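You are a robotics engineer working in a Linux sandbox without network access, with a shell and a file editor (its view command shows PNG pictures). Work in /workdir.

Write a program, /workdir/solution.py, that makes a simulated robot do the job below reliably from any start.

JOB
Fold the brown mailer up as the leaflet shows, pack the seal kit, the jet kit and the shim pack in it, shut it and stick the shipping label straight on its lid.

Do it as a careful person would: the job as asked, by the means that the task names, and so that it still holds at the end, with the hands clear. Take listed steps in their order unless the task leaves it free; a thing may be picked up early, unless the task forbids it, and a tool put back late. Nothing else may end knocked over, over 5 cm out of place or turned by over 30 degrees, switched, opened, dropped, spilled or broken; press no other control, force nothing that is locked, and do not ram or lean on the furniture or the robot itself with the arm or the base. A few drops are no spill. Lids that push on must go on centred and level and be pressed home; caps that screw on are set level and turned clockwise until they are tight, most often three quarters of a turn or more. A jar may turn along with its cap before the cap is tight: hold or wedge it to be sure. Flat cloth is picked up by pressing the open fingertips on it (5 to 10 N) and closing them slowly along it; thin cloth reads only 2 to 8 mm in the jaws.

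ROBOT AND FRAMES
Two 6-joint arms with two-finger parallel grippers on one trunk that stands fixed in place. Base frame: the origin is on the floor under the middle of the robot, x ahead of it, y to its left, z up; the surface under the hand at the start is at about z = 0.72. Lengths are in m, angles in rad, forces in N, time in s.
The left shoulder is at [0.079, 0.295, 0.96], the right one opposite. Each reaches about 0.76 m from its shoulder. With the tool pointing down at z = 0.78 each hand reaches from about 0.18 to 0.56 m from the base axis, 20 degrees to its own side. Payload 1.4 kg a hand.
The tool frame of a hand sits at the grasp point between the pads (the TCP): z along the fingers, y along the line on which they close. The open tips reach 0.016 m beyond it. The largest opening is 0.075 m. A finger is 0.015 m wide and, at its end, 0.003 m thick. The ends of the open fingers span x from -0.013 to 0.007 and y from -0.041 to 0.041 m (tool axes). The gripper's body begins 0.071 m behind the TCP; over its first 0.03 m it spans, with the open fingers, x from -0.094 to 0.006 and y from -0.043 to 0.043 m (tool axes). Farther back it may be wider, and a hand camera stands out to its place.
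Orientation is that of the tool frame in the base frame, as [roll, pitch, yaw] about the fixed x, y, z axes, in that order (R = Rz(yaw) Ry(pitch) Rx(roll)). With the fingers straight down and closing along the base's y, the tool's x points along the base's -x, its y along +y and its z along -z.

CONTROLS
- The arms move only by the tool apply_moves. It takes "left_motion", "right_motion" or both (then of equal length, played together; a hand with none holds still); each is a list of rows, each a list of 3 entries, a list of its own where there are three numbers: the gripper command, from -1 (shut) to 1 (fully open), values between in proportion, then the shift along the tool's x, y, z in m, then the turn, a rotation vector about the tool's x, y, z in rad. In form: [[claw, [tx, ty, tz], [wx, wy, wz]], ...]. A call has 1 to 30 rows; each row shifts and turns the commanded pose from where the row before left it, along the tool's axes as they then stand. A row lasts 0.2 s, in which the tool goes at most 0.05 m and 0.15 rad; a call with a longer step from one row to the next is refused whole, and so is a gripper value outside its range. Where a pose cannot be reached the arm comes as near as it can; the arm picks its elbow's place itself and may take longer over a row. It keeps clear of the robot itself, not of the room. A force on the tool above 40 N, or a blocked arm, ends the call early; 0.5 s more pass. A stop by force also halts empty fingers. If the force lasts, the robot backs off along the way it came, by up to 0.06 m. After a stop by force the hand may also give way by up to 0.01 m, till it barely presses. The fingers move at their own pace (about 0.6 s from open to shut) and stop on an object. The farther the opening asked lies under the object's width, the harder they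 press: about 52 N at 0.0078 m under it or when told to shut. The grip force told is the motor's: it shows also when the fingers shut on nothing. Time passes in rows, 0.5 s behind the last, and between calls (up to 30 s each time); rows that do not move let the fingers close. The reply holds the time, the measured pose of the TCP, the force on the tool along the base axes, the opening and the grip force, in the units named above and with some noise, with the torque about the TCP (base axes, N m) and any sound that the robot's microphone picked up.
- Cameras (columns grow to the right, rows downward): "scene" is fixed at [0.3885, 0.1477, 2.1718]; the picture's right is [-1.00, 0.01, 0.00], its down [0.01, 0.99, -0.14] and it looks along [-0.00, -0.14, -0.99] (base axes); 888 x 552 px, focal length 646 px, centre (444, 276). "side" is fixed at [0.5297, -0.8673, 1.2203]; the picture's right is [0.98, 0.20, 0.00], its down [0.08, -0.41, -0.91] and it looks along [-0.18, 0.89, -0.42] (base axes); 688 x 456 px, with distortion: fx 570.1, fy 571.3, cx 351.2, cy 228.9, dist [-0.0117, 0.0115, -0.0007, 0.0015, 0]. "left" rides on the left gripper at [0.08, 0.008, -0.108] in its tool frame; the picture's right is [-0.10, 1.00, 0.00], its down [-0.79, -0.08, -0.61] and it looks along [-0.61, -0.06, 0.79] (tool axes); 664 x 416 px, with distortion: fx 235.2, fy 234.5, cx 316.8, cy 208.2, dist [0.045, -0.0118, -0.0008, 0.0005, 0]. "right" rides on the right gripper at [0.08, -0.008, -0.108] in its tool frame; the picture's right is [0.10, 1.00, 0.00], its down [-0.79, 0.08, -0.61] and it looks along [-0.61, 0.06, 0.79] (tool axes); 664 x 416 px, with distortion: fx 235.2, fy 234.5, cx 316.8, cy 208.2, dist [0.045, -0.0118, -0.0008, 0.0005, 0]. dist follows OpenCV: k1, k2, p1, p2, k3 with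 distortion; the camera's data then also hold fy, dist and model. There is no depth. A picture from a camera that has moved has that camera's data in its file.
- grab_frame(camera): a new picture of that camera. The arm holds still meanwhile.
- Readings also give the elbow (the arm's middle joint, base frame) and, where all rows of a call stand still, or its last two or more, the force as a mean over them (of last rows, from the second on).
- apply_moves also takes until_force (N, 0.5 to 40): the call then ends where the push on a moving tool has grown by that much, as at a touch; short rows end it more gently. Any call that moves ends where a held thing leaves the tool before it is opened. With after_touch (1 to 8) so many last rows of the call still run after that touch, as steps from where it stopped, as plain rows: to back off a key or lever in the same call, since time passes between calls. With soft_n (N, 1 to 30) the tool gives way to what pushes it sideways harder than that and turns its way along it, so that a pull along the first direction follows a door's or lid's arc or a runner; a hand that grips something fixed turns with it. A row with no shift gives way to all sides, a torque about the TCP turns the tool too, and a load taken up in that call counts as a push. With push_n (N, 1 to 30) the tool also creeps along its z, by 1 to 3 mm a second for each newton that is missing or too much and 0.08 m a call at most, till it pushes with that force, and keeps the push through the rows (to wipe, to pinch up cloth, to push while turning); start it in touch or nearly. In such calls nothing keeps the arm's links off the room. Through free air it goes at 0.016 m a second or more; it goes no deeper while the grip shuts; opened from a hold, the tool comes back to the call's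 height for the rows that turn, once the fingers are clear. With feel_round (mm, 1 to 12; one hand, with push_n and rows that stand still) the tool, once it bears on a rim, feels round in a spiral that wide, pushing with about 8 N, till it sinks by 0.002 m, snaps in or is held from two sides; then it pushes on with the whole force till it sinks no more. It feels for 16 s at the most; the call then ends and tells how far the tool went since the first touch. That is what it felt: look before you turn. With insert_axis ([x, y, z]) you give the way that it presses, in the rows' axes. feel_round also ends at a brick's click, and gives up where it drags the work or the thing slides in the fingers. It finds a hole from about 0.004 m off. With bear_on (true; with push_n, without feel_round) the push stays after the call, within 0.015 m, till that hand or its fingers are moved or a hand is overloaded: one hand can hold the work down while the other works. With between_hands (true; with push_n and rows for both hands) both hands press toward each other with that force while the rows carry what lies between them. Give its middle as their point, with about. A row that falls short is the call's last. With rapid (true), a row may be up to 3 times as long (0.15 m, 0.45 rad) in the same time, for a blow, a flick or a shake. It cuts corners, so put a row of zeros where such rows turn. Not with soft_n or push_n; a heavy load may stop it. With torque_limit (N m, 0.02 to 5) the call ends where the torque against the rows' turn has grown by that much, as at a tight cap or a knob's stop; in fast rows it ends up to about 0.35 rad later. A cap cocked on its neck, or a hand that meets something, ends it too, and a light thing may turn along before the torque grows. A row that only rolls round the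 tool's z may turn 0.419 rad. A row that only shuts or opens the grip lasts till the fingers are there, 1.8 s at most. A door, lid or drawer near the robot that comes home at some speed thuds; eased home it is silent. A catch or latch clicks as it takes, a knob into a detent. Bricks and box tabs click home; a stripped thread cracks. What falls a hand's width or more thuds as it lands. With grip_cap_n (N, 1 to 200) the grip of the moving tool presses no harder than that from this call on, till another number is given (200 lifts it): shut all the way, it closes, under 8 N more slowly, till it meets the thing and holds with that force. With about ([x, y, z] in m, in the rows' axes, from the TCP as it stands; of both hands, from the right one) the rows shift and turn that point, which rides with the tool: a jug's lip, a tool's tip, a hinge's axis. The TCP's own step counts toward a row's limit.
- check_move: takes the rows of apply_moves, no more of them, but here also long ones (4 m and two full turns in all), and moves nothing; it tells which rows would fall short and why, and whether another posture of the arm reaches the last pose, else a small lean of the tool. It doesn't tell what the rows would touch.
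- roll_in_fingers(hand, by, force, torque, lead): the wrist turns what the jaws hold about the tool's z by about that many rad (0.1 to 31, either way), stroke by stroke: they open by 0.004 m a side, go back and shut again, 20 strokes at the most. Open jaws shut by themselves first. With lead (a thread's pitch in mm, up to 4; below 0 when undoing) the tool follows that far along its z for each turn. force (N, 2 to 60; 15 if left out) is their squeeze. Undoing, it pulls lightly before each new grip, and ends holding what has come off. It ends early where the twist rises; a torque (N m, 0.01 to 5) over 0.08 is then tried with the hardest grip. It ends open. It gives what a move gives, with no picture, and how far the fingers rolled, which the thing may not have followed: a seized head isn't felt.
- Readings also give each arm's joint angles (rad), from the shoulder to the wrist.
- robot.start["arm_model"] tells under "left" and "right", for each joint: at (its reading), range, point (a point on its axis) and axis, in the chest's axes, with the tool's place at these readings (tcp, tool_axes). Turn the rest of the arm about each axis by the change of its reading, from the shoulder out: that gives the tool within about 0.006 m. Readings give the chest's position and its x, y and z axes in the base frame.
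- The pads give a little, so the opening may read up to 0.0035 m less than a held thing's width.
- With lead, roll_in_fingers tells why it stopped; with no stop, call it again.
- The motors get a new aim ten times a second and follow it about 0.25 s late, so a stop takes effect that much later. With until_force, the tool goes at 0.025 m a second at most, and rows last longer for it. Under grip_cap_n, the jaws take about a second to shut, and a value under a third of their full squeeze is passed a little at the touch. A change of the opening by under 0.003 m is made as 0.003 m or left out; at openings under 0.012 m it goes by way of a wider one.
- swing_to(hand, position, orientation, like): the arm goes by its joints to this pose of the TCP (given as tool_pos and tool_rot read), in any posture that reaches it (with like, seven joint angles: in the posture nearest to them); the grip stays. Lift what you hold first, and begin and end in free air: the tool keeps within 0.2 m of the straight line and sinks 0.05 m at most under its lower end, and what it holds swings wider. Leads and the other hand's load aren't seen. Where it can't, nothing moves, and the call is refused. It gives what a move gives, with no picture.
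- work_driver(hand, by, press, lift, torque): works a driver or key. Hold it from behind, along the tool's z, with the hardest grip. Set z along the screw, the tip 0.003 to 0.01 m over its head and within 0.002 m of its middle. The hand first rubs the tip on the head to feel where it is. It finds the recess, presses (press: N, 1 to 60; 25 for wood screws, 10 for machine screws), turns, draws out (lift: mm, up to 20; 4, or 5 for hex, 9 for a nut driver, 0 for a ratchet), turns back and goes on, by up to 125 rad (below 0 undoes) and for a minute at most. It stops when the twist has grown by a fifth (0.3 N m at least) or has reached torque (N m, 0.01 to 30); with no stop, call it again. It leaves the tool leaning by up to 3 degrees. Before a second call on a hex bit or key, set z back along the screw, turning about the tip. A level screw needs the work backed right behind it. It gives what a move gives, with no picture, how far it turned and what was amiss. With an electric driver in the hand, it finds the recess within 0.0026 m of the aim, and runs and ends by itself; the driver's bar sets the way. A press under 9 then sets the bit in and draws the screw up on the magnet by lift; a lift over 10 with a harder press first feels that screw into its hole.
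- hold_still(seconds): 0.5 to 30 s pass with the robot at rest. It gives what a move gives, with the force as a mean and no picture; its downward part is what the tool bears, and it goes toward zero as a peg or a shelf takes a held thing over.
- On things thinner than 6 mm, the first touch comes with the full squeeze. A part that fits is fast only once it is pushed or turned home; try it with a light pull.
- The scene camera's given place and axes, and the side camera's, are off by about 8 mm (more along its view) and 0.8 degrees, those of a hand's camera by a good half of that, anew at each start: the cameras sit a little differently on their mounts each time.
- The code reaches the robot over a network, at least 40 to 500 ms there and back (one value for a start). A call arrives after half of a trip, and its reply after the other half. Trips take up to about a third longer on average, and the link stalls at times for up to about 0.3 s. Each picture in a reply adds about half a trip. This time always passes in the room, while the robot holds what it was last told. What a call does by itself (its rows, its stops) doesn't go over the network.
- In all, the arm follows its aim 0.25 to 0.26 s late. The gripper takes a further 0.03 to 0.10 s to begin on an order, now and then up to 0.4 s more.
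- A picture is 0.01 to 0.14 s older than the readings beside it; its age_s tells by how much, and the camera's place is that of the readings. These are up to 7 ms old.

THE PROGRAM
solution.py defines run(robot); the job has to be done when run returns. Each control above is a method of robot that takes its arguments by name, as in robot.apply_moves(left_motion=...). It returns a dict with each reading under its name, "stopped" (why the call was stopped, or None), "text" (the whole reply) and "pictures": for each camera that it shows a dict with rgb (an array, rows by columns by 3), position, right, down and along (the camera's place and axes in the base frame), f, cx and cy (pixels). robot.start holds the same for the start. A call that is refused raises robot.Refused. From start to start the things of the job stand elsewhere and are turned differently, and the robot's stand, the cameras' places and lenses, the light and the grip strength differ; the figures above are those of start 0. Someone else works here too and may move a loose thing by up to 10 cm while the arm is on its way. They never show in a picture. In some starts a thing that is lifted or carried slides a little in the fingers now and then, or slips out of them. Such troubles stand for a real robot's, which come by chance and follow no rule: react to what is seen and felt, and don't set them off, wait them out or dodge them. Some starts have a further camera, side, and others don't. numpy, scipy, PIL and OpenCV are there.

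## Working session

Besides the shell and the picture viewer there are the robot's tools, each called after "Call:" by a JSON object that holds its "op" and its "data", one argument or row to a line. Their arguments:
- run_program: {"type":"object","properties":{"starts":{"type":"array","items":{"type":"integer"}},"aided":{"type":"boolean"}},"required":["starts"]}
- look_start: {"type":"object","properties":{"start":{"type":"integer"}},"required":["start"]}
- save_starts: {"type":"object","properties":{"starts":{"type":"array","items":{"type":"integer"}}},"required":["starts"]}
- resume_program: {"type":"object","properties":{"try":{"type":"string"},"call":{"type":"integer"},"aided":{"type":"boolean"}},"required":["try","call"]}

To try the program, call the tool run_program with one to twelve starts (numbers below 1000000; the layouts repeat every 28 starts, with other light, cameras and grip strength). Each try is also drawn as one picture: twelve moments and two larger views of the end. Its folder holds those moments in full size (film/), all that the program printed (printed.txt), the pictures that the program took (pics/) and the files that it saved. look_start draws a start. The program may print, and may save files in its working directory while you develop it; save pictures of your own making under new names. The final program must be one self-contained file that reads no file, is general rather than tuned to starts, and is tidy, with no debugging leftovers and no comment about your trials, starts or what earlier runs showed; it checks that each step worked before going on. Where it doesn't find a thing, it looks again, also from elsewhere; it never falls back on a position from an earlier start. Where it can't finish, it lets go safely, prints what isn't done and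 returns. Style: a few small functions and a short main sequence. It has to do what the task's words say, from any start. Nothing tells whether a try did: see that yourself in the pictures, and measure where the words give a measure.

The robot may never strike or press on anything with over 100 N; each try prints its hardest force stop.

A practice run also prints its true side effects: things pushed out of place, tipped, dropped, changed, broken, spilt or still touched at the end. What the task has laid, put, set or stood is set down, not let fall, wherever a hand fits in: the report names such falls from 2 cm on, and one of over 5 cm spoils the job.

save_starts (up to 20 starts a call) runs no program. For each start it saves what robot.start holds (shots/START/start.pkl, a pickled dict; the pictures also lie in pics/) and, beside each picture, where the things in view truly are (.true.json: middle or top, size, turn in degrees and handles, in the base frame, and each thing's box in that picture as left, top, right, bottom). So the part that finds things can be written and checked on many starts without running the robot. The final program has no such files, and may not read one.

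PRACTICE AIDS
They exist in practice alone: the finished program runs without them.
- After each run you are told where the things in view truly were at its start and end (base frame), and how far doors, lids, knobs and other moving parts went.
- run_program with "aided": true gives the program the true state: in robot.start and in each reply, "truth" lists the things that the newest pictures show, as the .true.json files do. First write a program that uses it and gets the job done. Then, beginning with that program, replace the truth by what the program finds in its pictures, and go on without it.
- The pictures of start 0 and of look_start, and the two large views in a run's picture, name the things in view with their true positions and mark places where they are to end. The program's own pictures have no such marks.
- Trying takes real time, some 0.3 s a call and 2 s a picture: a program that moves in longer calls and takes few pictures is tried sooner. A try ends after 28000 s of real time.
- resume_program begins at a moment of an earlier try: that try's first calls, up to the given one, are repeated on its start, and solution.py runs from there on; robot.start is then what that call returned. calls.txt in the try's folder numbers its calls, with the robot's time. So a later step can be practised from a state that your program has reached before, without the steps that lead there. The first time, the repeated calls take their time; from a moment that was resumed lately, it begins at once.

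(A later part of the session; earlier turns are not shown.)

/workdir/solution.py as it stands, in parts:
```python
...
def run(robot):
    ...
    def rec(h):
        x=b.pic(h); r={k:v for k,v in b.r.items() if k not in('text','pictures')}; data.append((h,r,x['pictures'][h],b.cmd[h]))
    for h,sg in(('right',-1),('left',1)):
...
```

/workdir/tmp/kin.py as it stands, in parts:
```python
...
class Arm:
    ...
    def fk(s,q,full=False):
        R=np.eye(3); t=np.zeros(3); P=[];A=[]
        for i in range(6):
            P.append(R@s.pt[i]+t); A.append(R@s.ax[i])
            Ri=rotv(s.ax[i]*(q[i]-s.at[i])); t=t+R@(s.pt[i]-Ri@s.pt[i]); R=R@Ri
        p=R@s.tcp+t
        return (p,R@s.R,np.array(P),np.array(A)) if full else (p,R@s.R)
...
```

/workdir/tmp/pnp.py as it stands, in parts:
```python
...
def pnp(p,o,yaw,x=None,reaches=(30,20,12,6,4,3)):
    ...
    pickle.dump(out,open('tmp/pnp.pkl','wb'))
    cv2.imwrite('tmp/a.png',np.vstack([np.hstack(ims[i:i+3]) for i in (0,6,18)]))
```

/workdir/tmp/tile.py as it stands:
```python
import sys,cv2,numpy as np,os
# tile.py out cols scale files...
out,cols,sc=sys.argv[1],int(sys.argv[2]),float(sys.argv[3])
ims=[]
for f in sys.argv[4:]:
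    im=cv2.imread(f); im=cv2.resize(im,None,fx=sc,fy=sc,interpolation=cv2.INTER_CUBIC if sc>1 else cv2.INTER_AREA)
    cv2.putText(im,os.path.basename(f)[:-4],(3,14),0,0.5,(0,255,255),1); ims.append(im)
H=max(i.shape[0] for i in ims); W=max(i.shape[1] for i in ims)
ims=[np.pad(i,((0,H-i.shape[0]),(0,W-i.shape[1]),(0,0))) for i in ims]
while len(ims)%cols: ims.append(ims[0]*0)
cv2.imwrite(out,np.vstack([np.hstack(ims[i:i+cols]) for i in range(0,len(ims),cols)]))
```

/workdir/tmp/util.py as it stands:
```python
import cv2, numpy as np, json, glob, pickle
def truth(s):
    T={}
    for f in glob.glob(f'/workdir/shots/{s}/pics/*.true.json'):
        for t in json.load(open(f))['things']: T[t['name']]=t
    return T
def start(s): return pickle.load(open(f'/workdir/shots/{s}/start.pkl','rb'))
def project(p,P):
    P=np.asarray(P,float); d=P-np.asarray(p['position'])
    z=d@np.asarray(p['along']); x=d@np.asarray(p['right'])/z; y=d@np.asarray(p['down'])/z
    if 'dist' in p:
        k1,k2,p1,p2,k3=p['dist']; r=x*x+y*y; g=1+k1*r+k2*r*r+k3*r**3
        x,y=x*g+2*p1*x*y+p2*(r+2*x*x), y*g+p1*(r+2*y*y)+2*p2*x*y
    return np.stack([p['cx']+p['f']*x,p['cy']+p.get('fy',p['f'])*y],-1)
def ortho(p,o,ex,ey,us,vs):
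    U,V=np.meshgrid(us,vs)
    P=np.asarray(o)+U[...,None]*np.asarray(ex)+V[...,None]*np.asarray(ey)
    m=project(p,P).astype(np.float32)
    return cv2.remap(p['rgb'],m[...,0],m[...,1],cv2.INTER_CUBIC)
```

```bash
cd /workdir; cat > tmp/cal.py <<'E'
import sys; sys.path.insert(0,'/workdir/tmp')
from pnp import *
out=pickle.load(open('tmp/pnp.pkl','rb')); st=start(24)
def pose(r,h): return np.array(r[h+'_tool_pos']), Rot.from_euler('xyz',r[h+'_tool_rot']).as_matrix()
K=[0,1,3,4,5,6]
for h in('right','left'):
    arm=Arm(st,h); D=[d for d in out if d[0]==h]
    Q=np.array([np.array(d[1][h+'_joint angles'])[K] for d in D]); dirs=np.sign(np.diff(np.vstack([arm.at,Q]),axis=0))
    q0=Q.mean(0)
    for name,use in(('off+tool+world',[1,1,0,0,0]),('+sag',[1,1,1,0,0]),('+gain',[1,1,0,1,0]),('+lash',[1,1,0,0,1]),('+sag+lash',[1,1,1,0,1])):
        def f(y):
            res=[]
            for d,q,di in zip(D,Q,dirs):
                p,R,P,A=arm.fk(q,True); c=d[2]['position']
                m=[(P[2],1.5),(P[3],1.0),(P[5]+R[:,2]*.04,.9)]; first=[2,3,6]
                tau=np.array([sum(mm*9.8*np.cross(pp-P[j],[0,0,-1])@A[j] for (pp,mm),k in zip(m,first) if j<k) for j in range(6)])
                dq=y[:6]*use[0]+use[2]*y[12:18]*tau*.1+use[3]*y[18:24]*(q-q0)+use[4]*y[27:33]*di*.3
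                w=A.T@dq+use[1]*R@y[9:12]*.2+[0,0,y[26]*.2]; v=np.cross(A,c-P).T@dq+use[1]*R@y[6:9]*.1+[y[24]*.03,y[25]*.03,0]+np.cross([0,0,y[26]*.2],c-[.377,-.019,0])
                x=d[3]; e=np.r_[v,w]-x
                tip=e[:3]+np.cross(e[3:],p+R[:,2]*.1-c)
                res.append(np.r_[tip*1000,np.degrees(e[3:])*3])
            return np.r_[np.ravel(res),y*20]
        s=least_squares(f,np.zeros(33)); r=f(s.x)[:-33].reshape(-1,6); y=s.x
        print(h,name,np.round(r[:,:3].std(0),2),np.round(r[:,3:].std(0)/3,2),'off',np.round(np.degrees(y[:6]),2),'tool',np.round(y[6:9]*100,1),np.round(np.degrees(y[9:12])*.2,2),'sag',np.round(np.degrees(y[12:18])*.1,2),'gain',np.round(y[18:24],3),'w',np.round(y[24:27]*[30,30,11.4],1),'lash',np.round(np.degrees(y[27:])*.3,2))
E
python3 tmp/cal.py
```

```text
right off+tool+world [1.42 2.04 1.35] [0.3  0.34 0.14] off [-0.21  1.1  -0.6   2.15  2.47  3.01] tool [-0.9  1.5 -3.3] [-0.24  0.13  0.06] sag [ 0.  0. -0. -0. -0.  0.] gain [ 0. -0.  0.  0.  0. -0.] w [5.  3.9 0.4] lash [0. 0. 0. 0. 0. 0.]
right +sag [1.36 1.78 1.27] [0.22 0.25 0.13] off [-0.27 -0.59 -0.2   2.04  2.42  2.93] tool [-1.5  1.7 -0.7] [-0.17  0.26  0.05] sag [ 0.    0.08  0.11  0.15  0.43 -0.  ] gain [ 0. -0.  0.  0.  0. -0.] w [6.4 5.2 0.4] lash [0. 0. 0. 0. 0. 0.]
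right +gain [1.09 1.18 1.1 ] [0.2  0.31 0.25] off [-0.13  0.37 -0.52  2.56  2.5   3.12] tool [-2.4  1.9  1. ] [-0.18  0.26  0.09] sag [-0. -0. -0. -0.  0.  0.] gain [-0.017  0.009 -0.001 -0.005 -0.038  0.001] w [3.5 2.5 0.5] lash [0. 0. 0. 0. 0. 0.]
right +lash [1.25 1.31 1.33] [0.24 0.33 0.17] off [-0.19  0.87 -0.45  2.09  2.52  3.08] tool [-1.9  1.7 -2.3] [-0.24  0.23  0.07] sag [ 0. -0.  0. -0. -0. -0.] gain [ 0. -0.  0. -0. -0.  0.] w [4.3 3.2 0.4] lash [-0.22  0.02 -0.04  0.03 -0.08  0.06]
right +sag+lash [1.21 1.21 1.22] [0.2  0.27 0.17] off [-0.23 -0.4  -0.45  2.19  2.48  3.04] tool [-2.1  1.8  0.1] [-0.19  0.28  0.05] sag [ 0.    0.07  0.09  0.28  0.24 -0.  ] gain [-0.  0.  0.  0.  0. -0.] w [5.1 4.  0.4] lash [-0.21  0.02  0.03  0.02 -0.09  0.05]
left off+tool+world [0.74 1.41 1.04] [0.29 0.27 0.2 ] off [-0.58  0.28  0.66  0.17  0.78  4.92] tool [-5.7  0.9 -4.4] [-0.44 -0.32 -0.22] sag [-0. -0. -0. -0.  0. -0.] gain [-0.  0.  0. -0. -0. -0.] w [ 1.9 -0.8 -0.8] lash [0. 0. 0. 0. 0. 0.]
left +sag [0.67 1.22 1.02] [0.28 0.18 0.2 ] off [-0.62 -1.41  1.49  0.3   0.77  4.9 ] tool [-6.2  0.8 -1.2] [-0.45 -0.25 -0.23] sag [ 0.    0.09 -0.05  0.19  0.13  0.  ] gain [-0. -0.  0.  0.  0.  0.] w [ 2.6 -1.5 -0.9] lash [0. 0. 0. 0. 0. 0.]
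left +gain [0.8  0.84 1.02] [0.26 0.19 0.18] off [-0.53 -0.53  0.84  0.66  0.8   4.91] tool [-7.   0.8  0.2] [-0.43 -0.23 -0.23] sag [-0.  0. -0. -0. -0. -0.] gain [-0.012  0.009 -0.003 -0.008 -0.022  0.003] w [ 1.   0.  -0.8] lash [0. 0. 0. 0. 0. 0.]
left +lash [0.41 0.64 0.99] [0.28 0.24 0.2 ] off [-0.47  0.16  0.56  0.23  0.88  5.01] tool [-6.2  1.  -3.3] [-0.37 -0.21 -0.24] sag [-0. -0.  0.  0.  0. -0.] gain [ 0.  0. -0.  0.  0.  0.] w [ 0.9  0.2 -0.8] lash [-0.19  0.06 -0.03 -0.   -0.05 -0.06]
left +sag+lash [0.41 0.62 0.98] [0.28 0.19 0.19] off [-0.49 -0.77  1.08  0.34  0.88  5.  ] tool [-6.4  1.  -1.5] [-0.39 -0.19 -0.24] sag [ 0.    0.06 -0.06  0.17  0.11  0.  ] gain [-0.  0.  0. -0.  0. -0.] w [ 1.2 -0.1 -0.8] lash [-0.18  0.03 -0.03 -0.02 -0.07 -0.06]
```

```bash
cd /workdir
cat > tmp/a.py <<'E'
import sys; sys.path.insert(0,'tmp')
from util import *
ims=[]
for s in range(28):
    d=start(s); r=.005
    im=ortho(d['pictures']['scene'],[0,0,.72],np.array([0,-1,0]),np.array([1,0,0]),np.arange(-.75,.75,r),np.arange(.95,-.05,-r))[...,::-1].copy()
    px=lambda x,y:(int((.75-y)/r),int((.95-x)/r))
    for y in(.3,-.3):
        cv2.circle(im,px(.06,y),int(.49/r),(255,255,0),1); cv2.circle(im,px(.06,y),int(.61/r),(0,255,255),1); cv2.circle(im,px(.06,y),3,(0,0,255),-1)
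    cv2.putText(im,str(s),(5,20),0,0.7,(0,255,255),2); ims.append(im)
while len(ims)%6: ims.append(ims[0]*0)
cv2.imwrite(f'tmp/a.png',np.vstack([np.hstack(ims[i:i+6]) for i in range(0,len(ims),6)]))
E
python3 tmp/a.py
```

```text
(no output)
```

View /workdir/tmp/a.png

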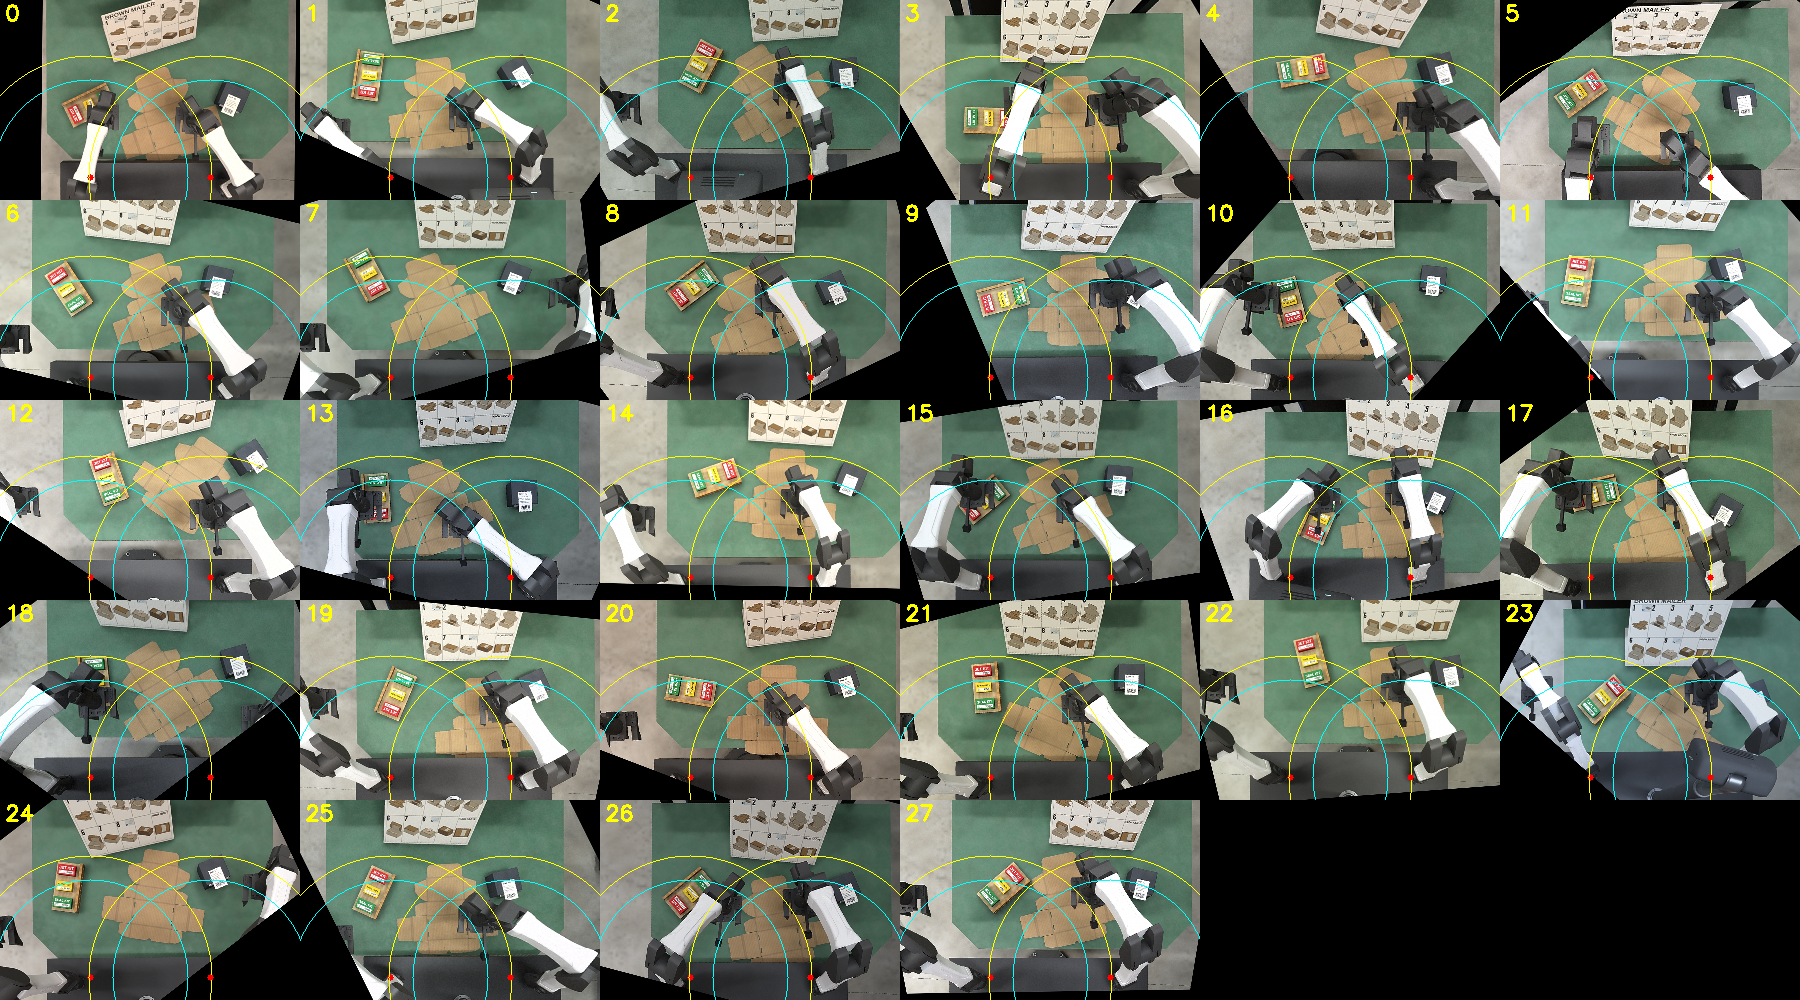

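```bash
cd /workdir; cat > dev/lib1.py <<'E'
import numpy as np, cv2, pickle
from scipy.spatial.transform import Rotation as Rot
np.set_printoptions(linewidth=200,suppress=True,precision=4)
TABLE=0.72
TIP=0.016
def rotv(v):
    v=np.asarray(v,float); a=np.linalg.norm(v)
    if a<1e-12: return np.eye(3)
    k=v/a; K=np.array([[0,-k[2],k[1]],[k[2],0,-k[0]],[-k[1],k[0],0]])
    return np.eye(3)+np.sin(a)*K+(1-np.cos(a))*K@K
def logr(R): return Rot.from_matrix(R).as_rotvec()
def rz(d): return rotv([0,0,np.radians(d)])
def sin(d): return np.sin(np.radians(d))
def cos(d): return np.cos(np.radians(d))
def aim(lean_to,lean,back):
    """mailer frame, degrees: fingers lean toward azimuth lean_to; tool -x (the hand's back) points to azimuth back"""
    return rotv(np.radians(lean)*np.array([sin(lean_to),-cos(lean_to),0]))@rz(back)@np.diag([-1.,1,-1])
K6=[0,1,3,4,5,6]
class Hand:
    def __init__(s,start,h,off):
        m=start['arm_model'][h]; c=np.array(start['chest position']); s.name=h
        s.at=np.array(m['at'])[K6]; s.rng=np.array(m['range'])[K6]; s.pt=np.array(m['point'])[K6]+c; s.ax=np.array(m['axis'])[K6]
        s.ax/=np.linalg.norm(s.ax,axis=1)[:,None]
        s.tcp=np.array(m['tcp'])+c; s.R=np.array(m['tool_axes']).T; s.R=Rot.from_matrix(s.R).as_matrix(); s.off=np.radians(off)
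        s.q=np.array(start[h+'_joint angles'])[K6]; s.grip=1 if start[h+'_grip_width']>.07 else -1
    def fk(s,q):
        R=np.eye(3); t=np.zeros(3); P=[];A=[]
        for i in range(6):
            P.append(R@s.pt[i]+t); A.append(R@s.ax[i])
            Ri=rotv(s.ax[i]*(q[i]-s.at[i])); t=t+R@(s.pt[i]-Ri@s.pt[i]); R=R@Ri
        return R@s.tcp+t,R@s.R,np.array(P),np.array(A)
    def true(s,q):
        p,R,_,_=s.fk(q+s.off); return p+R[:,2]*TIP,R
    def ik(s,p,R,q):
        p=p-R[:,2]*TIP; q=np.array(q)
        for _ in range(60):
            p0,R0,P,A=s.fk(q+s.off); e=np.r_[p-p0,0.3*logr(R@R0.T)]
            if np.linalg.norm(e)<2e-5: break
            J=np.vstack([np.cross(A,p0-P).T,0.3*A.T])
            d=J.T@np.linalg.solve(J@J.T+1e-4*np.eye(6),e); d*=min(1,0.4/np.abs(d).max())
            q=np.clip(q+d,s.rng[:,0]+.03,s.rng[:,1]-.03)
        return q,np.linalg.norm(e)
    def plan(s,way,step,turn=.12):
        q=s.q; p,R=s.true(q); out=[]; g=s.grip
        for w in way:
            p1,R1=w[0],w[1]; g1=w[2] if len(w)>2 else g
            v=logr(R.T@R1); n=int(max(1,np.ceil(np.linalg.norm(p1-p)/step),np.ceil(np.linalg.norm(v)/turn)))
            for i in range(1,n+1):
                q,e=s.ik(p+(p1-p)*i/n,R@rotv(v*i/n),q)
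                if e>1e-3: raise RuntimeError(f'{s.name} cannot reach {p+(p1-p)*i/n} {e} {q}')
                out.append((q,g1))
            p,R,g=p1,R1,g1
        return out
    def rows(s,plan):
        out=[]; p,R=s.fk(s.q)[:2]
        for q,g in plan:
            p1,R1=s.fk(q)[:2]; out.append([float(g),(R.T@(p1-p)).tolist(),logr(R.T@R1).tolist()]); p,R=p1,R1
        s.q,s.grip=plan[-1]
        return out
SHORT={'front wall':'F','back wall':'B','lid':'LID','lid tuck':'TK'}
class Bot:
    def __init__(s,robot,off):
        s.robot=robot; s.r=robot.start
        st=robot.start if 'arm_model' in robot.start else None
        s.H={h:Hand(st,h,off[h]) for h in('left','right')}
        s.locate()
    def locate(s):
        t=[t for t in s.r['truth'] if t['name']=='brown mailer'][0]
        s.o=np.array([*t['centre'][:2],TABLE]); s.M=rz(t['yaw'])
    def W(s,w): return (s.o+s.M@np.array(w[0],float),s.M@w[1])+tuple(w[2:])
    def tip(s,h):
        p,R=s.H[h].true(np.array(s.r[h+'_joint angles'])[K6]); return s.M.T@(p-s.o)
    def go(s,step=.03,world=False,say='',**ways):
        opts={k:ways.pop(k) for k in list(ways) if k not in('left','right')}
        plans={h:s.H[h].plan([w if world else s.W(w) for w in way],step) for h,way in ways.items()}
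        n=max(map(len,plans.values()))
        plans={h:[p[min(len(p)-1,int(i*len(p)/n))] if len(p)<n and False else p[min(i,len(p)-1)] for i in range(n)] for h,p in plans.items()}
        for i in range(0,n,30):
            s.r=s.robot.apply_moves(**{h+'_motion':s.H[h].rows(p[i:i+30]) for h,p in plans.items()},**opts)
            if s.r['stopped']: print('STOP',s.r['stopped']); break
        for h in ways:
            c=s.M.T@(s.H[h].true(s.H[h].q)[0]-s.o); t=s.tip(h)
            print(say,h[0],np.round(t*1000).astype(int),'err',np.round((t-c)*1000,1),'F',np.round(s.M.T@s.r[h+'_force']).astype(int),end=' ')
        print(s.state(), s.sound())
    def sound(s):
        return ' '.join(l for l in s.r['text'].split('\n') if 'sound' in l or 'hear' in l or 'click' in l or 'short' in l)
    def state(s):
        o=[]
        for t in s.r.get('truth',[]):
            n=t['name']
            if n=='brown mailer':
                d=s.M.T@(np.array(t['centre'])-s.o); o.append(f"M{np.round(d*1000).astype(int)},{t['yaw']:.0f},{t['tilt']}")
            elif 'now' in t and abs(t['now'])>.9:
                n=n[13:]; o.append(SHORT.get(n,''.join(w[0] for w in n.split()))+f"={t['now']:.0f}")
        return ' '.join(o)
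    def pic(s,*cs):
        for c in cs:
            x=s.robot.grab_frame(camera=c)
            if 'truth' in x: s.r['truth']=x['truth']
        return x['pictures'][c]
    def wait(s,t):
        s.r=s.robot.hold_still(seconds=t); print('wait',s.state())
OFF24={'right':[-.19,.87,-.45,2.09,2.52,3.08],'left':[-.47,.16,.56,.23,.88,5.01]}
E
cat dev/lib1.py > solution.py; cat >> solution.py <<'E'
def run(robot):
    b=Bot(robot,OFF24); go=b.go
    RL=aim(20,25,30); RR=aim(135,15,180)
    go(left=[((-.06,.02,.15),RL,1)],right=[((.2,-.1,.15),RR,-1),((.06,-.15,.05),RR,-1)])
    go(left=[((-.06,.02,.02),RL,1)])
    go(left=[((-.06,.02,-.012),RL,1)],step=.01)
    go(right=[((.06,-.15,.01),RR),((.06,-.15,-.003),RR)],step=.01)
    b.pic('side','right')
    for v in(-.14,-.135,-.13,-.125):
        go(right=[((.06,v,-.003),RR)],step=.004)
    b.pic('side','right')
    arc=lambda a,r:((.06,-.0615-r*cos(a),r*sin(a)),RR)
    for a in(10,20,30,45):
        go(right=[arc(a,.064)],step=.004)
    b.pic('side','right','scene')
    go(right=[arc(45,.09)],step=.01)
    b.wait(3)
    b.pic('side','right')
E
```

```text
(no output)
```

Call:
{"op": "run_program", "data": {
  "starts": [24],
  "aided": true
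}}

```text
start 24: the program ran to its end; ended at 26 s after 23 calls; force stops 0; side effects: post box left side is still touched; picture: runs/006_start24/film.png
truly, at the start (base frame, m): brown mailer middle [0.377, -0.019, 0.721], turned -99.0 degrees; seal kit middle [0.435, 0.419, 0.74], turned -98.0 degrees; brown mailer inside top [0.381, -0.02, 0.723], turned -99.0 degrees; jet kit middle [0.593, 0.397, 0.74], turned -98.0 degrees; shim pack middle [0.514, 0.408, 0.74], turned -98.0 degrees; shipping label middle [0.529, -0.328, 0.795], turned -68.0 degrees; label feeder middle [0.564, -0.314, 0.757], turned -68.0 degrees; brown mailer right inner wall middle [0.344, -0.233, 0.721], turned to 0.0 degrees (shut 90.0, open 0.0); brown mailer right wall top middle [0.35, -0.195, 0.721], turned to 0.0 degrees (shut 90.0, open 0.0); brown mailer right outer wall middle [0.356, -0.157, 0.721], turned to 0.0 degrees (shut 90.0, open 0.0); brown mailer right back ear middle [0.452, -0.16, 0.721], turned to 0.0 degrees (shut 90.0, open 0.0); brown mailer right lid wing middle [0.55, -0.166, 0.721], turned to 0.0 degrees (shut 90.0, open 0.0); brown mailer right front ear middle [0.263, -0.131, 0.721], turned to -0.0 degrees (shut 90.0, open 0.0); parts order board middle [0.512, 0.398, 0.734], turned 172.0 degrees; brown mailer left inner wall middle [0.41, 0.194, 0.721], turned to 0.0 degrees (shut 90.0, open 0.0)
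truly, at the end (base frame, m): brown mailer middle [0.377, -0.019, 0.722], turned -99.0 degrees; seal kit middle [0.435, 0.419, 0.74], turned -98.0 degrees; brown mailer inside top [0.381, -0.02, 0.723], turned -99.0 degrees; jet kit middle [0.593, 0.397, 0.74], turned -98.0 degrees; shim pack middle [0.514, 0.408, 0.74], turned -98.0 degrees; shipping label middle [0.529, -0.328, 0.795], turned -68.0 degrees; brown mailer left outer wall middle [0.399, 0.118, 0.721], turned to -0.0 degrees (shut 90.0, open 0.0); brown mailer left wall top middle [0.405, 0.156, 0.721], turned to 0.0 degrees (shut 90.0, open 0.0); brown mailer left back ear middle [0.492, 0.092, 0.721], turned to 0.0 degrees (shut 90.0, open 0.0); brown mailer left front ear middle [0.302, 0.121, 0.721], turned to 0.0 degrees (shut 90.0, open 0.0); brown mailer right front ear middle [0.263, -0.131, 0.722], turned to -0.0 degrees (shut 90.0, open 0.0); brown mailer left inner wall middle [0.411, 0.194, 0.721], turned to -0.0 degrees (shut 90.0, open 0.0); brown mailer back wall middle [0.473, -0.034, 0.721], turned to 0.0 degrees (shut 90.0, open 0.0); brown mailer front wall middle [0.282, -0.005, 0.722], turned to -0.0 degrees (shut 90.0, open 0.0); brown mailer right outer wall middle [0.356, -0.157, 0.722], turned to -0.0 degrees (shut 90.0, open 0.0); brown mailer right wall top middle [0.35, -0.195, 0.722], turned to 0.0 degrees (shut 90.0, open 0.0)
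truly, parts that move: brown mailer right inner wall turns from 90 (shut) to 0 (open) degrees: 0 at the start, 0 to 0 on the way, 0 at the end; brown mailer right wall top turns from 90 (shut) to 0 (open) degrees: 0 at the start, 0 to 0 on the way, 0 at the end; brown mailer right outer wall turns from 90 (shut) to 0 (open) degrees: 0 at the start, 0 to 0 on the way, -0 at the end; brown mailer right back ear turns from 90 (shut) to 0 (open) degrees: 0 at the start, 0 to 0 on the way, 0 at the end; brown mailer right lid wing turns from 90 (shut) to 0 (open) degrees: 0 at the start, 0 to 0 on the way, 0 at the end; brown mailer right front ear turns from 90 (shut) to 0 (open) degrees: -0 at the start, -0 to -0 on the way, -0 at the end; brown mailer left inner wall turns from 90 (shut) to 0 (open) degrees: 0 at the start, 0 to 0 on the way, -0 at the end; brown mailer front wall turns from 90 (shut) to 0 (open) degrees: 0 at the start, 0 to 0 on the way, -0 at the end
 l [-86   3 155] err [-26.1 -16.9   4.8] F [-1 -4 -1]  r [ 124 -129   94] err [64.3 20.5 43.9] F [2 0 1] M[0 0 1],-99,0 right hand out of reach, approached as far as the arm can: row 17 (row 17: the arm would meet the robot's body; short by 0.02 m and 0.0 rad)
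 l [-86   2  26] err [-25.5 -17.6   6.1] F [0 0 1] M[0 0 1],-99,0 
 l [-85   3   6] err [-24.8 -16.9  18.4] F [-2  0  8] M[0 0 1],-99,0 
 r [ 122 -128   43] err [61.5 21.8 45.9] F [-1  0  2] M[0 0 1],-99,0 
 r [ 123 -119   42] err [63.5 20.6 44.8] F [ 2 -1  2] M[0 0 1],-99,0 
 r [ 123 -114   43] err [62.6 21.2 45.7] F [ 0 -1  0] M[0 0 1],-99,0 
 r [ 123 -109   42] err [62.9 20.6 45. ] F [ 3 -1  1] M[0 0 1],-99,0 
 r [ 122 -104   43] err [61.6 21.2 45.8] F [-2  1 -2] M[0 0 1],-99,0 
 r [ 124 -104   55] err [63.8 20.4 43.6] F [0 0 0] M[0 0 1],-99,0 
 r [ 123 -101   66] err [63.2 20.1 43.8] F [-2  1 -2] M[0 0 2],-99,0 
 r [124 -96  75] err [63.8 20.7 43.3] F [ 1 -2 -1] M[0 0 2],-99,0 
 r [124 -86  89] err [64.4 20.8 43.4] F [-2  1 -2] M[0 0 2],-99,0 
 r [ 121 -103  108] err [60.7 22.5 44.3] F [-1  2  0] M[0 0 2],-99,0 
wait M[0 0 2],-99,0
```

```bash
cd /workdir; d=runs/006_start24/pics; ls $d/*.png; python3 tmp/tile.py tmp/a.png 2 1 $(ls $d/*side.png | tail -1) $(ls $d/*scene.png | tail -1)
```

```text
runs/006_start24/pics/000_left.png
runs/006_start24/pics/000_right.png
runs/006_start24/pics/000_scene.png
runs/006_start24/pics/000_side.png
runs/006_start24/pics/006_side.png
runs/006_start24/pics/007_right.png
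runs/006_start24/pics/013_side.png
runs/006_start24/pics/014_right.png
runs/006_start24/pics/020_side.png
runs/006_start24/pics/021_right.png
runs/006_start24/pics/022_scene.png
runs/006_start24/pics/025_side.png
runs/006_start24/pics/027_right.png
```

View /workdir/tmp/a.png

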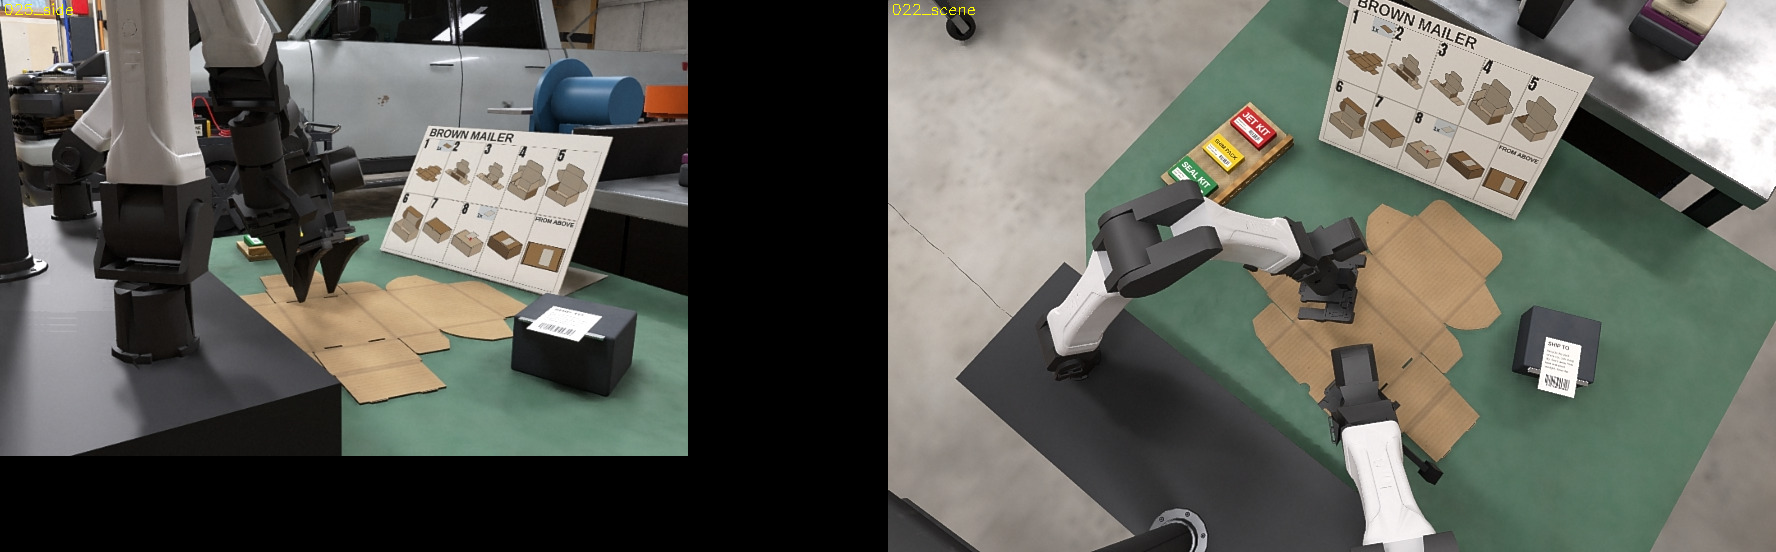

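```bash
cd /workdir; cat dev/lib1.py > solution.py; cat >> solution.py <<'E'
import re
def run(robot):
    b=Bot(robot,{'left':[0]*6,'right':[0]*6}); H=b.H['right']
    b.go(left=[(np.array([.25,.5,.95]),aim(0,0,0),-1)],right=[(np.array([.36,-.15,.9]),aim(0,0,0),-1)],world=True)
    def probe(way,g):
        p,R=H.fk(H.q)[:2]; rows=[]
        for p1,R1 in way:
            p1=np.array(p1)-R1[:,2]*TIP; rows.append([g,(R.T@(p1-p)).tolist(),logr(R.T@R1).tolist()]); p,R=p1,R1
        return robot.check_move(right_motion=rows)['text']
    out=[]
    for y in(-.05,):
      for back in(0,45,90,135):
        for lean in(-15,0,15):
            R=aim(0,lean,back); o=[]
            for z in(.72,.76,.80,.86):
                way=[((.38,y,z),R)]+[((x,y,z),R) for x in np.arange(.36,.085,-.01)]
                t=probe(way,-1); m=re.search(r'\(row (\d+): ([^;]*);',t)
                o.append((z,round(way[int(m[1])-1][0][0],2),m[2][-12:]) if m else None)
            print(y,back,lean,*o)
    print(t)
E
```

```text
(no output)
```

Call:
{"op": "run_program", "data": {
  "starts": [24],
  "aided": true
}}

```text
start 24: the program ran to its end; ended at 10 s after 49 calls; force stops 0; side effects: none; picture: runs/007_start24/film.png
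truly, at the start (base frame, m): brown mailer middle [0.377, -0.019, 0.721], turned -99.0 degrees; seal kit middle [0.435, 0.419, 0.74], turned -98.0 degrees; brown mailer inside top [0.381, -0.02, 0.723], turned -99.0 degrees; jet kit middle [0.593, 0.397, 0.74], turned -98.0 degrees; shim pack middle [0.514, 0.408, 0.74], turned -98.0 degrees; shipping label middle [0.529, -0.328, 0.795], turned -68.0 degrees; label feeder middle [0.564, -0.314, 0.757], turned -68.0 degrees; brown mailer right inner wall middle [0.344, -0.233, 0.721], turned to 0.0 degrees (shut 90.0, open 0.0); brown mailer right wall top middle [0.35, -0.195, 0.721], turned to 0.0 degrees (shut 90.0, open 0.0); brown mailer right outer wall middle [0.356, -0.157, 0.721], turned to 0.0 degrees (shut 90.0, open 0.0); brown mailer right back ear middle [0.452, -0.16, 0.721], turned to 0.0 degrees (shut 90.0, open 0.0); brown mailer right lid wing middle [0.55, -0.166, 0.721], turned to 0.0 degrees (shut 90.0, open 0.0); brown mailer right front ear middle [0.263, -0.131, 0.721], turned to -0.0 degrees (shut 90.0, open 0.0); parts order board middle [0.512, 0.398, 0.734], turned 172.0 degrees; brown mailer left inner wall middle [0.41, 0.194, 0.721], turned to 0.0 degrees (shut 90.0, open 0.0)
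truly, at the end (base frame, m): brown mailer middle [0.377, -0.019, 0.721], turned -99.0 degrees; seal kit middle [0.435, 0.419, 0.74], turned -98.0 degrees; brown mailer inside top [0.381, -0.02, 0.723], turned -99.0 degrees; jet kit middle [0.593, 0.397, 0.74], turned -98.0 degrees; shim pack middle [0.514, 0.408, 0.74], turned -98.0 degrees; shipping label middle [0.529, -0.328, 0.795], turned -68.0 degrees; brown mailer right outer wall middle [0.356, -0.157, 0.721], turned to 0.0 degrees (shut 90.0, open 0.0); brown mailer right wall top middle [0.35, -0.195, 0.721], turned to 0.0 degrees (shut 90.0, open 0.0); brown mailer right inner wall middle [0.344, -0.233, 0.721], turned to 0.0 degrees (shut 90.0, open 0.0); brown mailer right back ear middle [0.452, -0.16, 0.721], turned to 0.0 degrees (shut 90.0, open 0.0); brown mailer right front ear middle [0.263, -0.131, 0.721], turned to -0.0 degrees (shut 90.0, open 0.0); brown mailer back wall middle [0.473, -0.034, 0.721], turned to -0.0 degrees (shut 90.0, open 0.0); brown mailer front wall middle [0.282, -0.005, 0.721], turned to 0.0 degrees (shut 90.0, open 0.0); brown mailer right lid wing middle [0.55, -0.166, 0.721], turned to 0.0 degrees (shut 90.0, open 0.0); brown mailer lid middle [0.568, -0.049, 0.721], turned to -0.0 degrees (shut 90.0, open 0.0); label feeder middle [0.564, -0.314, 0.757], turned -68.0 degrees
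truly, parts that move: brown mailer right inner wall turns from 90 (shut) to 0 (open) degrees: 0 at the start, 0 to 0 on the way, 0 at the end; brown mailer right wall top turns from 90 (shut) to 0 (open) degrees: 0 at the start, 0 to 0 on the way, 0 at the end; brown mailer right outer wall turns from 90 (shut) to 0 (open) degrees: 0 at the start, 0 to 0 on the way, 0 at the end; brown mailer right back ear turns from 90 (shut) to 0 (open) degrees: 0 at the start, 0 to 0 on the way, 0 at the end; brown mailer right lid wing turns from 90 (shut) to 0 (open) degrees: 0 at the start, 0 to 0 on the way, 0 at the end; brown mailer right front ear turns from 90 (shut) to 0 (open) degrees: -0 at the start, -0 to -0 on the way, -0 at the end; brown mailer left inner wall turns from 90 (shut) to 0 (open) degrees: 0 at the start, 0 to 0 on the way, 0 at the end; brown mailer back wall turns from 90 (shut) to 0 (open) degrees: -0 at the start, -0 to -0 on the way, -0 at the end
 l [-492 -208  230] err [ 0.3 -1.5  0.4] F [ 1 -1 -1]  r [134   3 181] err [ 1.7 -1.   0.8] F [ 3 -4 -1] M[0 0 1],-99,0 
-0.05 0 -15 (0.72, np.float64(0.15), "robot's body") (0.76, np.float64(0.16), "robot's body") (0.8, np.float64(0.16), "robot's body") (0.86, np.float64(0.15), "robot's body")
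-0.05 0 0 (0.72, np.float64(0.26), "robot's body") (0.76, np.float64(0.16), "robot's body") (0.8, np.float64(0.16), "robot's body") None
-0.05 0 15 (0.72, np.float64(0.29), "robot's body") (0.76, np.float64(0.28), "robot's body") (0.8, np.float64(0.18), "robot's body") (0.86, np.float64(0.16), "robot's body")
-0.05 45 -15 (0.72, np.float64(0.19), "robot's body") (0.76, np.float64(0.16), "robot's body") (0.8, np.float64(0.16), "robot's body") (0.86, 0.38, 'he shoulder)')
-0.05 45 0 (0.72, np.float64(0.23), "robot's body") (0.76, np.float64(0.19), "robot's body") (0.8, np.float64(0.18), "robot's body") None
-0.05 45 15 (0.72, np.float64(0.26), "robot's body") (0.76, np.float64(0.21), "robot's body") (0.8, np.float64(0.19), "robot's body") (0.86, np.float64(0.16), "robot's body")
-0.05 90 -15 (0.72, np.float64(0.18), "robot's body") (0.76, np.float64(0.18), "robot's body") (0.8, np.float64(0.16), "robot's body") None
-0.05 90 0 (0.72, np.float64(0.2), "robot's body") (0.76, np.float64(0.2), "robot's body") (0.8, np.float64(0.18), "robot's body") None
-0.05 90 15 (0.72, np.float64(0.23), "robot's body") (0.76, np.float64(0.23), "robot's body") (0.8, np.float64(0.2), "robot's body") None
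-0.05 135 -15 (0.72, np.float64(0.22), "robot's body") (0.76, np.float64(0.22), "robot's body") (0.8, np.float64(0.19), "robot's body") (0.86, np.float64(0.15), "robot's body")
-0.05 135 0 (0.72, np.float64(0.25), "robot's body") (0.76, np.float64(0.25), "robot's body") (0.8, np.float64(0.22), "robot's body") None
-0.05 135 15 (0.72, np.float64(0.27), "robot's body") (0.76, np.float64(0.27), "robot's body") (0.8, np.float64(0.26), "robot's body") (0.86, np.float64(0.16), "robot's body")
right hand would fall short: row 22, 23, 24, 25, 26, 27, 28, 29 (row 22: the arm would meet the robot's body; short by 0.009 m and 0.0 rad; no clear posture reaches the last pose from here; it does with the tool turned by [0.0, 0.262, 0.0] rad about the base axes)
```

```bash
cd /workdir
python3 - <<'E'
s=open('/workdir/dev/lib1.py').read()
s=s.replace("""            s.r=s.robot.apply_moves(**{h+'_motion':s.H[h].rows(p[i:i+30]) for h,p in plans.items()},**opts)
""","""            rows={h+'_motion':s.H[h].rows(p[i:i+30]) for h,p in plans.items()}
            t=s.robot.check_move(**rows)['text']
            if 'short' in t: raise RuntimeError(t)
            s.r=s.robot.apply_moves(**rows,**opts)
""")
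open('/workdir/dev/lib1.py','w').write(s)
E
cat dev/lib1.py > solution.py; cat >> solution.py <<'E'
def run(robot):
    b=Bot(robot,OFF24); go=b.go
    RL=aim(10,30,10); RR=aim(170,10,180)
    go(right=[((.2,-.08,.18),RR,-1),((.07,-.145,.10),RR,-1),((.07,-.145,.03),RR,-1)])
    go(left=[((-.07,.01,.15),RL,1),((-.07,.01,.02),RL,1)])
    go(left=[((-.07,.01,-.008),RL,1)],step=.01)
    go(right=[((.07,-.145,.01),RR),((.07,-.145,-.003),RR)],step=.01)
    b.pic('side','right')
    for v in(-.135,-.13,-.125):
        go(right=[((.07,v,-.003),RR)],step=.004)
    b.pic('side','right')
    arc=lambda a,r:((.07,-.0615-r*cos(a),r*sin(a)),RR)
    for a in(10,20,30,45):
        go(right=[arc(a,.066)],step=.004)
    b.pic('side','right','scene')
    go(right=[arc(45,.09)],step=.01)
    b.wait(3)
    b.pic('side','right')
E
```

```text
(no output)
```

Call:
{"op": "run_program", "data": {
  "starts": [24],
  "aided": true
}}

```text
start 24: the program crashed; ended at 0 s after 1 calls; force stops 0; side effects: none; picture: runs/008_start24/film.png
truly, at the start (base frame, m): brown mailer middle [0.377, -0.019, 0.721], turned -99.0 degrees; seal kit middle [0.435, 0.419, 0.74], turned -98.0 degrees; brown mailer inside top [0.381, -0.02, 0.723], turned -99.0 degrees; jet kit middle [0.593, 0.397, 0.74], turned -98.0 degrees; shim pack middle [0.514, 0.408, 0.74], turned -98.0 degrees; shipping label middle [0.529, -0.328, 0.795], turned -68.0 degrees; label feeder middle [0.564, -0.314, 0.757], turned -68.0 degrees; brown mailer right inner wall middle [0.344, -0.233, 0.721], turned to 0.0 degrees (shut 90.0, open 0.0); brown mailer right wall top middle [0.35, -0.195, 0.721], turned to 0.0 degrees (shut 90.0, open 0.0); brown mailer right outer wall middle [0.356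, -0.157, 0.721], turned to 0.0 degrees (shut 90.0, open 0.0); brown mailer right back ear middle [0.452, -0.16, 0.721], turned to 0.0 degrees (shut 90.0, open 0.0); brown mailer right lid wing middle [0.55, -0.166, 0.721], turned to 0.0 degrees (shut 90.0, open 0.0); brown mailer right front ear middle [0.263, -0.131, 0.721], turned to -0.0 degrees (shut 90.0, open 0.0); parts order board middle [0.512, 0.398, 0.734], turned 172.0 degrees; brown mailer left inner wall middle [0.41, 0.194, 0.721], turned to 0.0 degrees (shut 90.0, open 0.0)
truly, at the end (base frame, m): brown mailer middle [0.377, -0.019, 0.721], turned -99.0 degrees; seal kit middle [0.435, 0.419, 0.74], turned -98.0 degrees; brown mailer inside top [0.381, -0.02, 0.723], turned -99.0 degrees; jet kit middle [0.593, 0.397, 0.74], turned -98.0 degrees; shim pack middle [0.514, 0.408, 0.74], turned -98.0 degrees; shipping label middle [0.529, -0.328, 0.795], turned -68.0 degrees; label feeder middle [0.564, -0.314, 0.757], turned -68.0 degrees; brown mailer right inner wall middle [0.344, -0.233, 0.721], turned to 0.0 degrees (shut 90.0, open 0.0); brown mailer right wall top middle [0.35, -0.195, 0.721], turned to 0.0 degrees (shut 90.0, open 0.0); brown mailer right outer wall middle [0.356, -0.157, 0.721], turned to 0.0 degrees (shut 90.0, open 0.0); brown mailer right back ear middle [0.452, -0.16, 0.721], turned to 0.0 degrees (shut 90.0, open 0.0); brown mailer right lid wing middle [0.55, -0.166, 0.721], turned to 0.0 degrees (shut 90.0, open 0.0); brown mailer right front ear middle [0.263, -0.131, 0.721], turned to -0.0 degrees (shut 90.0, open 0.0); parts order board middle [0.512, 0.398, 0.734], turned 172.0 degrees; brown mailer left inner wall middle [0.41, 0.194, 0.721], turned to 0.0 degrees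 (shut 90.0, open 0.0)
truly, parts that move: brown mailer right inner wall turns from 90 (shut) to 0 (open) degrees: 0 at the start, 0 to 0 on the way, 0 at the end; brown mailer right wall top turns from 90 (shut) to 0 (open) degrees: 0 at the start, 0 to 0 on the way, 0 at the end; brown mailer right outer wall turns from 90 (shut) to 0 (open) degrees: 0 at the start, 0 to 0 on the way, 0 at the end; brown mailer right back ear turns from 90 (shut) to 0 (open) degrees: 0 at the start, 0 to 0 on the way, 0 at the end; brown mailer right lid wing turns from 90 (shut) to 0 (open) degrees: 0 at the start, 0 to 0 on the way, 0 at the end; brown mailer right front ear turns from 90 (shut) to 0 (open) degrees: -0 at the start, -0 to -0 on the way, -0 at the end; brown mailer left inner wall turns from 90 (shut) to 0 (open) degrees: 0 at the start, 0 to 0 on the way, 0 at the end
Traceback (most recent call last):
  File "solution.py", line 110, in run
    go(right=[((.2,-.08,.18),RR,-1),((.07,-.145,.10),RR,-1),((.07,-.145,.03),RR,-1)])
    ~~^^^^^^^^^^^^^^^^^^^^^^^^^^^^^^^^^^^^^^^^^^^^^^^^^^^^^^^^^^^^^^^^^^^^^^^^^^^^^^^
  File "solution.py", line 81, in go
    if 'short' in t: raise RuntimeError(t)
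                     ^^^^^^^^^^^^^^^^^^^^^
RuntimeError: right hand would fall short: row 20, 21, 22 (row 20: the arm would meet the robot's body; short by 0.01 m and 0.0 rad; no clear posture reaches the last pose from here; it does with the tool turned by [-0.175, 0.192, 0.035] rad about the base axes)
```

```bash
cd /workdir; cat dev/lib1.py > solution.py; cat >> solution.py <<'E'
def run(robot):
    b=Bot(robot,OFF24); go=b.go
    RL=aim(10,30,10); RR=aim(180,10,185)
    go(right=[((.2,-.08,.18),RR,-1)])
    go(right=[((.07,-.142,.10),RR,-1),((.07,-.142,.03),RR,-1)])
    go(left=[((-.07,.01,.15),RL,1),((-.07,.01,.02),RL,1)])
    go(left=[((-.07,.01,-.008),RL,1)],step=.01)
    go(right=[((.07,-.142,.01),RR),((.07,-.142,-.003),RR)],step=.01)
    b.pic('side','right')
    for v in(-.135,-.13,-.125):
        go(right=[((.07,v,-.003),RR)],step=.004)
    b.pic('side','right')
    arc=lambda a,r:((.07,-.0615-r*cos(a),r*sin(a)),RR)
    for a in(10,20,30,45):
        go(right=[arc(a,.066)],step=.004)
    b.pic('side','right','scene')
    go(right=[arc(45,.09)],step=.01)
    b.wait(3)
    b.pic('side','right')
E
```

```text
(no output)
```

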